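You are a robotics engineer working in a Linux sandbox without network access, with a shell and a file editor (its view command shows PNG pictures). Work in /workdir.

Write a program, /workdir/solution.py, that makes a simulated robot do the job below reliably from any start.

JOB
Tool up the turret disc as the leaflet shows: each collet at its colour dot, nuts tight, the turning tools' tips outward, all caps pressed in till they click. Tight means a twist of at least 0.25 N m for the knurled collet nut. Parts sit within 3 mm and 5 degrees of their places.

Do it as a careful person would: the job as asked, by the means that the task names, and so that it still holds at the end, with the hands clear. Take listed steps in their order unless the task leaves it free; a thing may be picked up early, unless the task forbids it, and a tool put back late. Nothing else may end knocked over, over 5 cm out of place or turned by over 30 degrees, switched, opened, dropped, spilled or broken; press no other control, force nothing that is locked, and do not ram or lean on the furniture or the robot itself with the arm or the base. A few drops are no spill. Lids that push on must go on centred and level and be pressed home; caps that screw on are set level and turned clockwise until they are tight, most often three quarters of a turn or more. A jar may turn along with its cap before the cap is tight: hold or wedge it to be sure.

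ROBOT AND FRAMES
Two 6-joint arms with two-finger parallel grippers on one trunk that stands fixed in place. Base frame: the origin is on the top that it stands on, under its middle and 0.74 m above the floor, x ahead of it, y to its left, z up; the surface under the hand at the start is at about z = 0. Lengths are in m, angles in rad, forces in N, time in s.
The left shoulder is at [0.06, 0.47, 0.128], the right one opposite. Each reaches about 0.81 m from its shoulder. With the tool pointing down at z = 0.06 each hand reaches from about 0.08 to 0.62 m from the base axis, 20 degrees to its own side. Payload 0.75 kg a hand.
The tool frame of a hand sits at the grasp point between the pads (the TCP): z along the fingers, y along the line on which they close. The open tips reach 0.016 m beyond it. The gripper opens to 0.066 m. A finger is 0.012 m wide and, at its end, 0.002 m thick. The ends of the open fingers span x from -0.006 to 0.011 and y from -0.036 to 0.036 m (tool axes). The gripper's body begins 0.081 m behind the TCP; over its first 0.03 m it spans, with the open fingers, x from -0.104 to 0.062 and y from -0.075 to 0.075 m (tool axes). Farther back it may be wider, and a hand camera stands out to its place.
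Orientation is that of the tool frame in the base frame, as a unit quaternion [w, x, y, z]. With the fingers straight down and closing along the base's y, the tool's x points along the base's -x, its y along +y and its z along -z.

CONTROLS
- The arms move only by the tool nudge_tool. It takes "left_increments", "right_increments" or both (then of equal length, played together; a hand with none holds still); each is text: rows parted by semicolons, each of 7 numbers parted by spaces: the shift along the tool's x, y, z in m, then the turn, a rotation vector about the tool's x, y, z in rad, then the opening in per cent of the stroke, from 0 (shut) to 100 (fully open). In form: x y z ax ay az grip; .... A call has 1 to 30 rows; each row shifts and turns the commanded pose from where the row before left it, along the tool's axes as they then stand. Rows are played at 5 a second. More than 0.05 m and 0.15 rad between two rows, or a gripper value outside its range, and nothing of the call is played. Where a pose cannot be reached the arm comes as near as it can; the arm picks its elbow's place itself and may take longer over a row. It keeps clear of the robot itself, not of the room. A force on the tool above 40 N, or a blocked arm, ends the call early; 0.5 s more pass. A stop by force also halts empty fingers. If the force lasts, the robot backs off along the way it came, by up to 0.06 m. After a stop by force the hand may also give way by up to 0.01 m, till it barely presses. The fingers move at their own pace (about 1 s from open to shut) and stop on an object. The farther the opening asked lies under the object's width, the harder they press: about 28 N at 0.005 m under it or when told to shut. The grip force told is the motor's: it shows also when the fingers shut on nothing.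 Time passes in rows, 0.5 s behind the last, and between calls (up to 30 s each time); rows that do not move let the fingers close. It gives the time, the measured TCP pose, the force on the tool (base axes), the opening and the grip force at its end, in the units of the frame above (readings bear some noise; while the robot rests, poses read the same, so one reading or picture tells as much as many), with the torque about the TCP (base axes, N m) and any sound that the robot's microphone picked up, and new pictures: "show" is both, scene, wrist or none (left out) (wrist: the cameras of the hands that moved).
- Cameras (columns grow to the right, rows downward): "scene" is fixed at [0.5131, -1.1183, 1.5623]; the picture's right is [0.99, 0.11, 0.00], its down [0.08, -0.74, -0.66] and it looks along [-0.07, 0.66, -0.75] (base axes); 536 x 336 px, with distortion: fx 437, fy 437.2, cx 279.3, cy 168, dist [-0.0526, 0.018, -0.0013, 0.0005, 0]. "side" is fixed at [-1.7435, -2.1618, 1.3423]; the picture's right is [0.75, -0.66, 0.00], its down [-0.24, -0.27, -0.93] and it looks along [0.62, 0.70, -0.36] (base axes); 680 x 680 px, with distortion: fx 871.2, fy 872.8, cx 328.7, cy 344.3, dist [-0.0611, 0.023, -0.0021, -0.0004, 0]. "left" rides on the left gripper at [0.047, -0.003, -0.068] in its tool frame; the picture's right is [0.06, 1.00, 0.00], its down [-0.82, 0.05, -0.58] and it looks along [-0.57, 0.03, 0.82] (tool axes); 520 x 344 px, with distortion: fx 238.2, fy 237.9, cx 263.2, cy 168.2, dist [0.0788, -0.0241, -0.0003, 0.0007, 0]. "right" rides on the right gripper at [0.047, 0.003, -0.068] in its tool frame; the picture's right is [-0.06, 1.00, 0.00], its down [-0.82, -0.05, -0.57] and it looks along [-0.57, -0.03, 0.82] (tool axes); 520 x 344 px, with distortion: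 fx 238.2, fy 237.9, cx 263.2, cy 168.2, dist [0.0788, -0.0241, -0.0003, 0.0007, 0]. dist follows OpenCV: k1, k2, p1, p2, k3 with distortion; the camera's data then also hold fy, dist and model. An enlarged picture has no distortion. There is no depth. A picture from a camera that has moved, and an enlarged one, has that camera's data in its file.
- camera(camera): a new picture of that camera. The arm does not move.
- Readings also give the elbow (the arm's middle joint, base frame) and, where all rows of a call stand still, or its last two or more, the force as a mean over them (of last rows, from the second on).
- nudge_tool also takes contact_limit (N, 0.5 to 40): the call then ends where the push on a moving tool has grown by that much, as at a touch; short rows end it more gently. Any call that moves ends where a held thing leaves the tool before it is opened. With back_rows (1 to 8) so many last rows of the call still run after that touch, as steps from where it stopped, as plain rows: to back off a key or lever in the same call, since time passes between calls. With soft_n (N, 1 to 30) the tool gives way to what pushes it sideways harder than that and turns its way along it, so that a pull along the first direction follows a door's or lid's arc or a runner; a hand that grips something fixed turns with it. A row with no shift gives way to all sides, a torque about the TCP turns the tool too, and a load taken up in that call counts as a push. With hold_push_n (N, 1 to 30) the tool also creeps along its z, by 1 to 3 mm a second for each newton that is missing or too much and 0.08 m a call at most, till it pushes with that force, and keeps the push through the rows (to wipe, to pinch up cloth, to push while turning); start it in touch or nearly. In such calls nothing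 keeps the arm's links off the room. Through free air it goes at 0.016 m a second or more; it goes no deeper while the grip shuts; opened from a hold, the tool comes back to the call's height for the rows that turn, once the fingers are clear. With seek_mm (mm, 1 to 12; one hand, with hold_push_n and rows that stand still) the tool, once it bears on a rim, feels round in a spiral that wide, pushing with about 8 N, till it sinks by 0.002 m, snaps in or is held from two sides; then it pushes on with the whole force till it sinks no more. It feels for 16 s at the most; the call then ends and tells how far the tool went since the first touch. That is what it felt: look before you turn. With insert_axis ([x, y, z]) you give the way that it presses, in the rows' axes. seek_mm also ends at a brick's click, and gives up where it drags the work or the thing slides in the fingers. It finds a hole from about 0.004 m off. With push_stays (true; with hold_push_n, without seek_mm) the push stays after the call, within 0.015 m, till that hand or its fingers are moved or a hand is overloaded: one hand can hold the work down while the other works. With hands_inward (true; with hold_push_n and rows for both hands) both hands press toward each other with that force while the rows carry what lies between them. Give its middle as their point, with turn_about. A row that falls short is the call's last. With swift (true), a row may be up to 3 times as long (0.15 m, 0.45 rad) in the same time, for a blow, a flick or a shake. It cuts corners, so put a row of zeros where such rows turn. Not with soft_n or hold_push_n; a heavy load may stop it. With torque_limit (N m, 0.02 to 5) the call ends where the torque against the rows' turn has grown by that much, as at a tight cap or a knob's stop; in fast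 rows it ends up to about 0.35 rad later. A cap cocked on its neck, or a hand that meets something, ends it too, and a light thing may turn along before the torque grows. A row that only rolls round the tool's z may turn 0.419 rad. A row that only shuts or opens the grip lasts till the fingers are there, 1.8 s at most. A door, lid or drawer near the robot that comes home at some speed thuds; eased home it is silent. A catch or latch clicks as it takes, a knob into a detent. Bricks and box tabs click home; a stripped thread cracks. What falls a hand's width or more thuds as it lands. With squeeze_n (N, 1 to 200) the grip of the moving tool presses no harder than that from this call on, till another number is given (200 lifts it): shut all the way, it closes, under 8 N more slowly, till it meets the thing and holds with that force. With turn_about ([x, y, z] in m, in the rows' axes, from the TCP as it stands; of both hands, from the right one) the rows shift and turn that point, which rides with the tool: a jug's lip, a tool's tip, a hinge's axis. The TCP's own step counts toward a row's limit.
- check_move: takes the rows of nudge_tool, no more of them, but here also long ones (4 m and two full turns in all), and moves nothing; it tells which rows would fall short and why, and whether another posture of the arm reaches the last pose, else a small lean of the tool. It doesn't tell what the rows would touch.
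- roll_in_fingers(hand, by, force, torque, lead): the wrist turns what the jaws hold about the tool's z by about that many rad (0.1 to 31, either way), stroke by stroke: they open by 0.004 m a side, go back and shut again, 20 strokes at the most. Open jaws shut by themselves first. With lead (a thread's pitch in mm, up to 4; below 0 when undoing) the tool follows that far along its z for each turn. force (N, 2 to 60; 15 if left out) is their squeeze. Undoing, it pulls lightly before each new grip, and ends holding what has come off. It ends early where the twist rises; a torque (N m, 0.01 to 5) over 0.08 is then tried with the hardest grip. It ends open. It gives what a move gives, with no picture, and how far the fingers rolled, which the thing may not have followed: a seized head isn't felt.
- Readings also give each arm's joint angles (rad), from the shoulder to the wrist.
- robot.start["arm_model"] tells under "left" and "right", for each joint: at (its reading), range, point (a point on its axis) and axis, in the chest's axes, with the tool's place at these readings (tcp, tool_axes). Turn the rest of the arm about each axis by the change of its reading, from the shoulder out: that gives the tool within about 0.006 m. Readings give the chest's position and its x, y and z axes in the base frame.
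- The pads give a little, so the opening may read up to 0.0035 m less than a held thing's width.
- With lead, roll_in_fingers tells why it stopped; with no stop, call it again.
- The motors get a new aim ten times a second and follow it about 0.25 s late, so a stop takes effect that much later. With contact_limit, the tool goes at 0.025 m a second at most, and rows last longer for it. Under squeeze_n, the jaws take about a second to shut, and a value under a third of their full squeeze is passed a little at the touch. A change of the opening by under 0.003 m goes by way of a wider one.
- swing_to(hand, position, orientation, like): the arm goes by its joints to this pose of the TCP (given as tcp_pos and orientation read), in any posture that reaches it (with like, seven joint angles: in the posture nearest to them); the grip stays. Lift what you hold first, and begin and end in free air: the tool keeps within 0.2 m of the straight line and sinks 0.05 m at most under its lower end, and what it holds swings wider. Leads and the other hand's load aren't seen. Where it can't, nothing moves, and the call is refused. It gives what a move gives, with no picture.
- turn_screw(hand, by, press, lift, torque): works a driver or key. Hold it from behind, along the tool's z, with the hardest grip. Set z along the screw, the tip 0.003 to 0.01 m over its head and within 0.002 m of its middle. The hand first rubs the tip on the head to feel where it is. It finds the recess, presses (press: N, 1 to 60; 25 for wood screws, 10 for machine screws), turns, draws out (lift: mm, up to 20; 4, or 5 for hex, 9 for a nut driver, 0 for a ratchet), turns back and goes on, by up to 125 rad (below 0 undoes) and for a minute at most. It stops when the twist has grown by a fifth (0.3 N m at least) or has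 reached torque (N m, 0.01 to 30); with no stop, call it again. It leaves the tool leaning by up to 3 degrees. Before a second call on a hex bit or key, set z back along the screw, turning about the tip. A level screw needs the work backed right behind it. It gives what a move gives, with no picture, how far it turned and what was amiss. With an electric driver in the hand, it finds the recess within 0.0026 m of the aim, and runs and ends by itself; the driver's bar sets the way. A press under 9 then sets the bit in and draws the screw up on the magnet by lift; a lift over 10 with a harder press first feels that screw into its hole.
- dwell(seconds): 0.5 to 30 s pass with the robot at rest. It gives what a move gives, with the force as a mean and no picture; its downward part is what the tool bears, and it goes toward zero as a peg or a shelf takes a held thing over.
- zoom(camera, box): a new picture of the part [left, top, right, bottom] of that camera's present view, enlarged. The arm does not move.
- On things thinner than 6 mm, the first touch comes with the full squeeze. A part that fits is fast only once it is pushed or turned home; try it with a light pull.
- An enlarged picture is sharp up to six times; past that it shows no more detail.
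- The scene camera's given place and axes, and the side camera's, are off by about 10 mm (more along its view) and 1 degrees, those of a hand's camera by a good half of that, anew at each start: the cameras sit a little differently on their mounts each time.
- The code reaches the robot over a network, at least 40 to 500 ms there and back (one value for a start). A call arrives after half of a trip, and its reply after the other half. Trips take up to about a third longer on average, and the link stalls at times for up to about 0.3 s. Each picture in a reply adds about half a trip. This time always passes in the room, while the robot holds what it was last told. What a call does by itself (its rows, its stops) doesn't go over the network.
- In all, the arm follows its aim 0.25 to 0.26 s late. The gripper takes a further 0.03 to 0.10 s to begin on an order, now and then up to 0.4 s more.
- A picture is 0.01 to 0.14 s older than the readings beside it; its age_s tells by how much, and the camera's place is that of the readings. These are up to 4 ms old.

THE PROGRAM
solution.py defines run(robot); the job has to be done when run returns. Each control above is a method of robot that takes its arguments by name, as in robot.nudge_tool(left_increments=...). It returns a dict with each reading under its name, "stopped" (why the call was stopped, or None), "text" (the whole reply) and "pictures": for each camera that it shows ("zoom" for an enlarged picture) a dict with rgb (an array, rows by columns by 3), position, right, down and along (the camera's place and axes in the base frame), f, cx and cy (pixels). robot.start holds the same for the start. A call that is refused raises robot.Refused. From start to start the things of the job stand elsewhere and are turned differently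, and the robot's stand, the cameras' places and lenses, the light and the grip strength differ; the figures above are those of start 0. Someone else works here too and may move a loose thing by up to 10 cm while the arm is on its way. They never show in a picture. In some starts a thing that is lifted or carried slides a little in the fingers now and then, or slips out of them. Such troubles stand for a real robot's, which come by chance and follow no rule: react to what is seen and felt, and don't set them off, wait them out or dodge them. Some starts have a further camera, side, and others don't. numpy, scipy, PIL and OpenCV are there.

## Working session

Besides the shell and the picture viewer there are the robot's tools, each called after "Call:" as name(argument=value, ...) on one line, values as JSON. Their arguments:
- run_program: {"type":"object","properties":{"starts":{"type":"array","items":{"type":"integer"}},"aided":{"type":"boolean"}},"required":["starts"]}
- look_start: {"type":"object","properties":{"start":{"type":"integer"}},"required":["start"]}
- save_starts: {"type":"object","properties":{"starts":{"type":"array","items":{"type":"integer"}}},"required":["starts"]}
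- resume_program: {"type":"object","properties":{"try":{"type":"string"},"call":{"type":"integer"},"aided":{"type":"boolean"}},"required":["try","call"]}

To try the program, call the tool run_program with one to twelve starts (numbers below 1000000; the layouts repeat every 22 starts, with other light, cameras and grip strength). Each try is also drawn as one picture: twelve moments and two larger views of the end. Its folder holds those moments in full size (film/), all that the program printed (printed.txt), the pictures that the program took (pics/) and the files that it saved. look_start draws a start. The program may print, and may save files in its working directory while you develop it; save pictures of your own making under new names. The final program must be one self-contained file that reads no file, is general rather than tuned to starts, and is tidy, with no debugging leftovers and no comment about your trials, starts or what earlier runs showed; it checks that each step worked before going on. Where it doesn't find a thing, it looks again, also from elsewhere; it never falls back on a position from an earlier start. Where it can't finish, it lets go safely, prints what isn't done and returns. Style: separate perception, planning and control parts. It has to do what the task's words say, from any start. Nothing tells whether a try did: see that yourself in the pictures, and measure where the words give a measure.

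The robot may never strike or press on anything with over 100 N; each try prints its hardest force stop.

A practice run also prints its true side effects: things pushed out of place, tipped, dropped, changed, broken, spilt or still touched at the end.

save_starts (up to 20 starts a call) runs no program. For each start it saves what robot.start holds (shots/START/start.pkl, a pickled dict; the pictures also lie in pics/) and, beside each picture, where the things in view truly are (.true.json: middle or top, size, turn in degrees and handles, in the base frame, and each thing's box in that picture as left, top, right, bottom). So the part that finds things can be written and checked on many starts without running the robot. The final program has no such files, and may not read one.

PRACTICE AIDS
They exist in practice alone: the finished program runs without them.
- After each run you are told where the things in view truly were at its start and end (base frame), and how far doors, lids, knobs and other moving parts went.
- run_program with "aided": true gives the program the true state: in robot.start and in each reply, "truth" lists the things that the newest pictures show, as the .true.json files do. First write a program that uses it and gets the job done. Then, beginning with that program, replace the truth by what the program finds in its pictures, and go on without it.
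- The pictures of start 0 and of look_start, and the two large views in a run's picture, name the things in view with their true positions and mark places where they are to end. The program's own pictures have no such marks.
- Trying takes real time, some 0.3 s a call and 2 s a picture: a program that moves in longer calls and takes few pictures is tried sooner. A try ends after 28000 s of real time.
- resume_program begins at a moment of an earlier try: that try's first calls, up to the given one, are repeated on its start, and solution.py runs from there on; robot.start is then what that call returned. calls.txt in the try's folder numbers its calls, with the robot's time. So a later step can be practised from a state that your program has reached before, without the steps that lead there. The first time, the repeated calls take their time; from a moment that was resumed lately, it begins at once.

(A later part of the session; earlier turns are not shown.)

View /workdir/runs/022_start111/film.png

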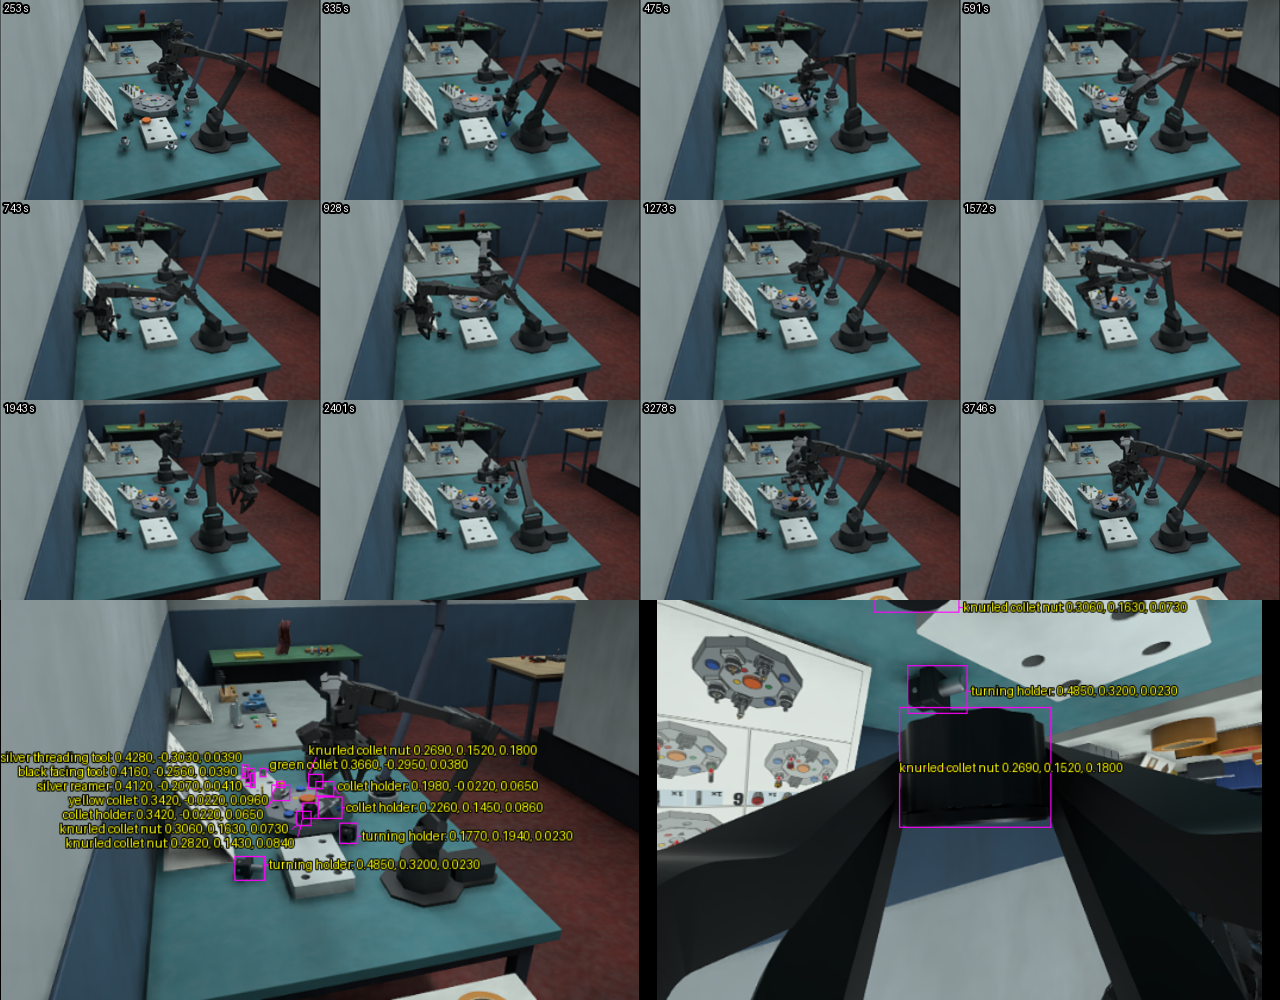

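```bash
cd /workdir && cat tmp/dev.py | head -60; cat tmp/t15.py; cat tmp/t29.py; cat tmp/mock.py | head -80
```

```text
import glob,os,sys,pickle,json,time
_src=''.join(open(f).read()+'\n\n' for f in sorted(glob.glob('/workdir/src/*.py')) if os.path.basename(f)<os.environ.get('UPTO','z'))
open('/workdir/tmp/_all.py','w').write(_src)
exec(compile(_src,'/workdir/tmp/_all.py','exec'))
np.set_printoptions(precision=3,suppress=True,linewidth=170)
def draw(view,items,scale=2,box=None):
    im=cv2.resize(view.rgb[:,:,::-1],None,fx=scale,fy=scale,interpolation=cv2.INTER_CUBIC)
    cols=[(0,0,255),(0,255,255),(255,0,255),(0,255,0)]
    for k,(shape,T) in enumerate(items):
        _,px,_,_=outline_in(view,shape,T)
        for u,v in (px+0.5)*scale-0.5: cv2.circle(im,(int(round(u)),int(round(v))),0 if scale<2 else 1,cols[k%4],-1)
    return im
def grid(ims,nc,path='/workdir/tmp/v.png'):
    h=max(i.shape[0] for i in ims); w=max(i.shape[1] for i in ims)
    ims=[np.pad(i,((0,h-i.shape[0]),(0,w-i.shape[1]),(0,0))) for i in ims]
    while len(ims)%nc: ims.append(np.zeros_like(ims[0]))
    cv2.imwrite(path,np.vstack([np.hstack(ims[i:i+nc]) for i in range(0,len(ims),nc)]))
def loadpic(path):
    path=path.replace('.png','').replace('.json','')
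    c=json.load(open(path+'.json')); c['rgb']=cv2.imread(path+'.png')[:,:,::-1].copy(); return c
from scipy.spatial import cKDTree
def refine_params(fn,par,obs,reaches,free=None,prior=None,names=None,others=None):
    """obs: list of dict(v,T); joint GN over shape parameters, each view's pose free"""
    par=np.array(par,float); free=list(range(len(par))) if free is None else free
    for reach in reaches:
        S=fn(par); Sd=[fn(par+1e-3*np.eye(len(par))[i]) for i in free]
        A=np.eye(len(free))*0.5; b=np.zeros(len(free)); keep=[]; res=[]
        for o in obs:
            v,T=o['v'],o['T']; P,N,F,w,w0=match_edges(v,S,T,reach*o.get('k',1),o.get('others',()))
            if len(P)<10: continue
            f=lambda T,P:((v.project(apply(T,P))-F)*N).sum(1)
            r=f(T,P); J=np.column_stack([(f(T@twist(e*1e-5),P)-r)/1e-5 for e in np.eye(6)])
            eye=inverse(T)[:3,3]; K=[]
            for s in Sd:
                Q=s.seen_from(eye)[0]; d,i=cKDTree(Q).query(P); K.append(np.where(d<1e-5,(f(T,Q[i])-r)/1e-3,0))
            K=np.column_stack(K); ww=w/(1+(r/(0.3*reach*o.get('k',1)))**2)**2
            H=J.T@(J*ww[:,None])+np.diag(o.get('damp',[1e3]*3+[1e1]*3)); Hi=np.linalg.inv(H); C=J.T@(K*ww[:,None]); g=J.T@(ww*r)
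            A+=K.T@(K*ww[:,None])-C.T@Hi@C; b+=K.T@(ww*r)-C.T@Hi@g; keep.append((o,Hi,C,g)); res.append(np.sqrt((ww*r*r).sum()/ww.sum()))
        dp=-np.linalg.solve(A,b); par[free]+=dp
        for o,Hi,C,g in keep: o['T']=o['T']@twist(-Hi@(g+C@dp))
    print(' '.join('%s=%.2f'%(n,p) for n,p in zip(names or range(len(par)),par)),'rms %.2f'%np.mean(res))
    return par

def fit_model(fn,par,W,obs,reaches,names,fixed=(),show=True,free_pose=range(6)):
    """shape parameters + one world pose, each view with a small correction of its own"""
    par=np.array(par,float); free=[i for i,n in enumerate(names) if n not in fixed]; fp=list(free_pose)
    for o in obs: o['c']=np.zeros(6)
    S=fn(*par)
    for rep in range(2):
        A=np.eye(3)*1e-2; b=np.zeros(3)
        for o in obs:
            v=o['v']; T=inverse(v.frame)@W; P,px,N,w=outline_in(v,S,T); z=apply(T,P)[:,2].mean()
            sh,sc=v.best_shift(px,N,w,(0.012 if rep==0 else 0.004)*v.focal[0]/z); M=v.frame[:3,:2]; A+=M@M.T; b+=M@(sh*z/v.focal)
        W=shift(*np.linalg.solve(A,b))@W
    for reach in reaches:
        S=fn(*par); Sd=[fn(*(par+1e-3*np.eye(len(par))[i])) for i in free]; n=len(free)+len(fp)
        A=np.diag([30. if reach>4 else 0.5]*len(free)+list(np.array([1e4]*3+[1e3 if reach>4 else 1e2]*3)[fp])); b=np.zeros(n); keep=[]; res=[]
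        for o in obs:
            v=o['v']; T=inverse(v.frame)@W@twist(o['c']); P,N,F,w,w0=match_edges(v,S,T,reach)
            if len(P)<10: continue
exec(open('/workdir/tmp/sv.py').read())
def desc(h):
    if h.chain is None: return '-'
    G=h.grasp.frame; return '%s p%d az%s h%.0f w%d c%.1f o%d'%(h.chain.side[0],h.grasp.family[2],h.grasp.family[1],apply(G,(PAD_X,0,TIP_Z))[2]*1000,h.grasp.width,h.cost,h.opening)
first=int(os.environ.get('FROM',0))
for st in map(int,sys.argv[1:]):
    C,V,D=load(st); E=pickle.load(open('tmp/world%d.pkl'%st,'rb')); W=World(C.values()); del V
    for n,f in E['things'][3:]: W.add(KINDS[n],f)
    W.on_table=E.get('on_table',W.on_table)
    disc=W.all_of(DISC)[0].frame; rack=W.all_of(RACK)[0].frame
    if rack[1,0]>0.7 or abs(rack[1,0])<0.7 and rack[0,0]<0: rack=rack@turn(UP,np.pi)
    for k,s in RACK_SLOTS.items(): W.add(k,rack@s)
    print(st,disc[:2,3],'rack',rack[:2,3],round(heading(rack)/DEG)); T0=time.time()
    for n,step in enumerate(STEPS):
        c=[t for t in W.all_of(step.kind) if not t.fitted]
        if not c: continue
        th=c[0]
        if n>=first:
            t0=time.time()
            R=[Router(W,list(C.values()),step,t,disc@step.place) for t in c]
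            rs=[r.direct(r.picks) for r in R]; k=int(np.argmin([r.cost for r in rs])); route=rs[k]; d=route.cost; t1=time.time()
            if d==np.inf: k=int(np.argmin([np.linalg.norm(t.middle-disc[:3,3]) for t in c]))
            route=R[k].indirect(R[k].picks,route); th=c[k]
            if route.cost>float(os.environ.get('MIN',0)): print('  %-32s d%.1f %s %.1f'%(str(step)[4:].replace('at station ',''),d,route.way,route.cost),desc(route.start),'|',desc(route.end),'|',desc(route.taker),'' if route.way!='table' else (route.end.frame[:2,3],round(route.end.frame[2,2],1)),'%.1f+%.1fs'%(t1-t0,time.time()-t1))
        th.frame=disc@step.place; th.fitted=True
    print('  time %.0f'%(time.time()-T0))
exec(open('/workdir/tmp/rv.py').read())
R=Run('020_start112'); W=R.world(320); rack=W.all_of(RACK)[0]
W.things=[t for t in W.things if t.kind not in RACK_SLOTS]
V=[R.view(n) for n in(71,72,73,75,76,77)]
S=Search(W,V); best={}
for kind in RACK_SLOTS:
    row=[]
    for slot in np.vstack([f@RACK_SLOTS[kind] for f in RACK.twins(rack.frame)]):
        views=S.best_views(apply(slot,(0,0,.04)),.015,3,W.bodies())
        if not views: row.append('-'); continue
        g=[S.slide(kind.shape,slot@turn(UP,a),views,5*MM) for a in kind.headings(slot,90*DEG)]
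        g=[f for _,f in sorted(g,key=lambda x:-x[0])[:2]]
        s,F=S.judge(kind,g,views,(3,2,1.2),[3*MM,3*MM,MM,1.5*DEG,1.5*DEG,5*DEG]); row.append('%.2f/%d'%(s,len(views)))
        if s>best.get(kind,(0,))[0]: best[kind]=(s,F)
    print(kind.name,*row)
grid([big(v,[(RACK.shape,rack.frame)]+[(k.shape,F) for k,(s,F) in best.items()],1.05) for v in V],3)
# kinematic dry run of solution.py (dev harness included): mock.py start...
import sys,pickle,glob,os,time
import numpy as np
from scipy.spatial.transform import Rotation
def play(st,patch=None):
    G={'__name__':'sol'}; exec(compile(open('/workdir/solution.py').read(),'solution.py','exec'),G); g=type('g',(),{})(); vars(g).update(G)
    start=pickle.load(open('/workdir/shots/%d/start.pkl'%(st%22 if st%22<20 else 0),'rb')); E=pickle.load(open('/workdir/tmp/world%d.pkl'%st,'rb'))
    S={}
    class Robot:
        Refused=type('Refused',(Exception,),{})
        def __init__(s):
            s.start=start; s.ch={k:g.Chain(start,k) for k in('left','right')}; s.T={k:c.read_tool(start) for k,c in s.ch.items()}; s.gap=dict(left=.066,right=.066); s.t=0
        def reply(s,**k):
            r=dict(t=s.t,stopped=None,text='',pictures={})
            for a,c in s.ch.items():
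                q=c.joints_for(s.T[a]); s.T[a]=c.links(q)[2]; x,y,z,w=Rotation.from_matrix(s.T[a][:3,:3]).as_quat()
                r.update({a+'_tcp_pos':list(s.T[a][:3,3]),a+'_orientation':[w,x,y,z],a+'_finger_gap':s.gap[a],a+'_wrist_force':[0,0,0],a+'_wrist_torque':[0,0,0],a+'_finger_force':0,a+'_joint angles':list(np.insert(q*c.signs,2,0))})
            return {**r,**k}
        def nudge_tool(s,**k):
            for a in s.ch:
                if a+'_increments' in k:
                    rows=np.array([r.split() for r in k[a+'_increments'].split(';')],float); assert len(rows)<=30; s.t+=len(rows)*.2+.7
                    for r in rows:
                        assert np.linalg.norm(r[:3])<=.05 and (np.linalg.norm(r[3:6])<=.15 or np.linalg.norm(r[3:5])<1e-9 and abs(r[5])<.419) and 0<=r[6]<=100,r
                        s.T[a]=s.T[a]@g.twist(r)
                    s.gap[a]=rows[-1,6]/100*.066 or S.get(a,0)
                    if 'hold_push_n' in k and 'target' in S: arm=S['arm']; s.T[a]=S['target']@g.inverse(arm.grip); return s.reply(heard='snap')
            return s.reply()
        def roll_in_fingers(s,**k): return s.reply(text='tight')
    G['note']=lambda *a:None; G['savelog']=lambda *a:None; G['Arm'].PLAY=G['Arm'].PLAY*1e-3
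    def survey(sc):
        W=sc.world
        for n,f in E['things'][3:]: W.add(g.KINDS[n],f)
        W.on_table=E.get('on_table',W.on_table); rack=W.all_of(g.RACK)[0].frame
        if rack[1,0]>0.7 or abs(rack[1,0])<0.7 and rack[0,0]<0: rack=rack@g.turn(g.UP,np.pi)
        for (k,sl),i in zip(g.RACK_SLOTS.items(),(2,1,0,4,3,2,1,0)): W.add(k,rack@sl[i]@g.turn(g.UP,np.pi))
        sc.crew.lowest=g.TRAVEL_HEIGHT
    G['Scout'].survey=survey; G['Scout'].look_again=lambda *a:None
    G['Arm'].view=lambda s:s.lens; G['Arm'].zoom=lambda s,*a:s.lens
    G['fit_pose']=lambda shape,frame,*a,**k:g.Fit(frame,1,100,np.eye(6)*1e8)
    G['sight_resting']=lambda w,v,t:(1,t.frame)
    if not os.environ.get('V'):
        G['say']=lambda *a: print(*a) if a[0] in('set down','hand over') else None
    @g.hook(G['Handler'],'grab')
    def _(old,s,arm,thing,grasp): S[arm.side]=grasp.width/1000; return old(s,arm,thing,grasp)
    @g.hook(G['Fitter'],'press')
    def _(old,s,arm,step,target):
        S.update(arm=arm,target=target); r=old(s,arm,step,target); del S['target']; return r
    if patch: patch(G,g,S)
    R=Robot(); t=time.time(); print('==',st); G['run'](R); print('   calls',g.CALLS[0],'sim %.0f real %.0f'%(R.t,time.time()-t))
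if __name__=='__main__':
    for st in sys.argv[1:]: play(int(st))
```

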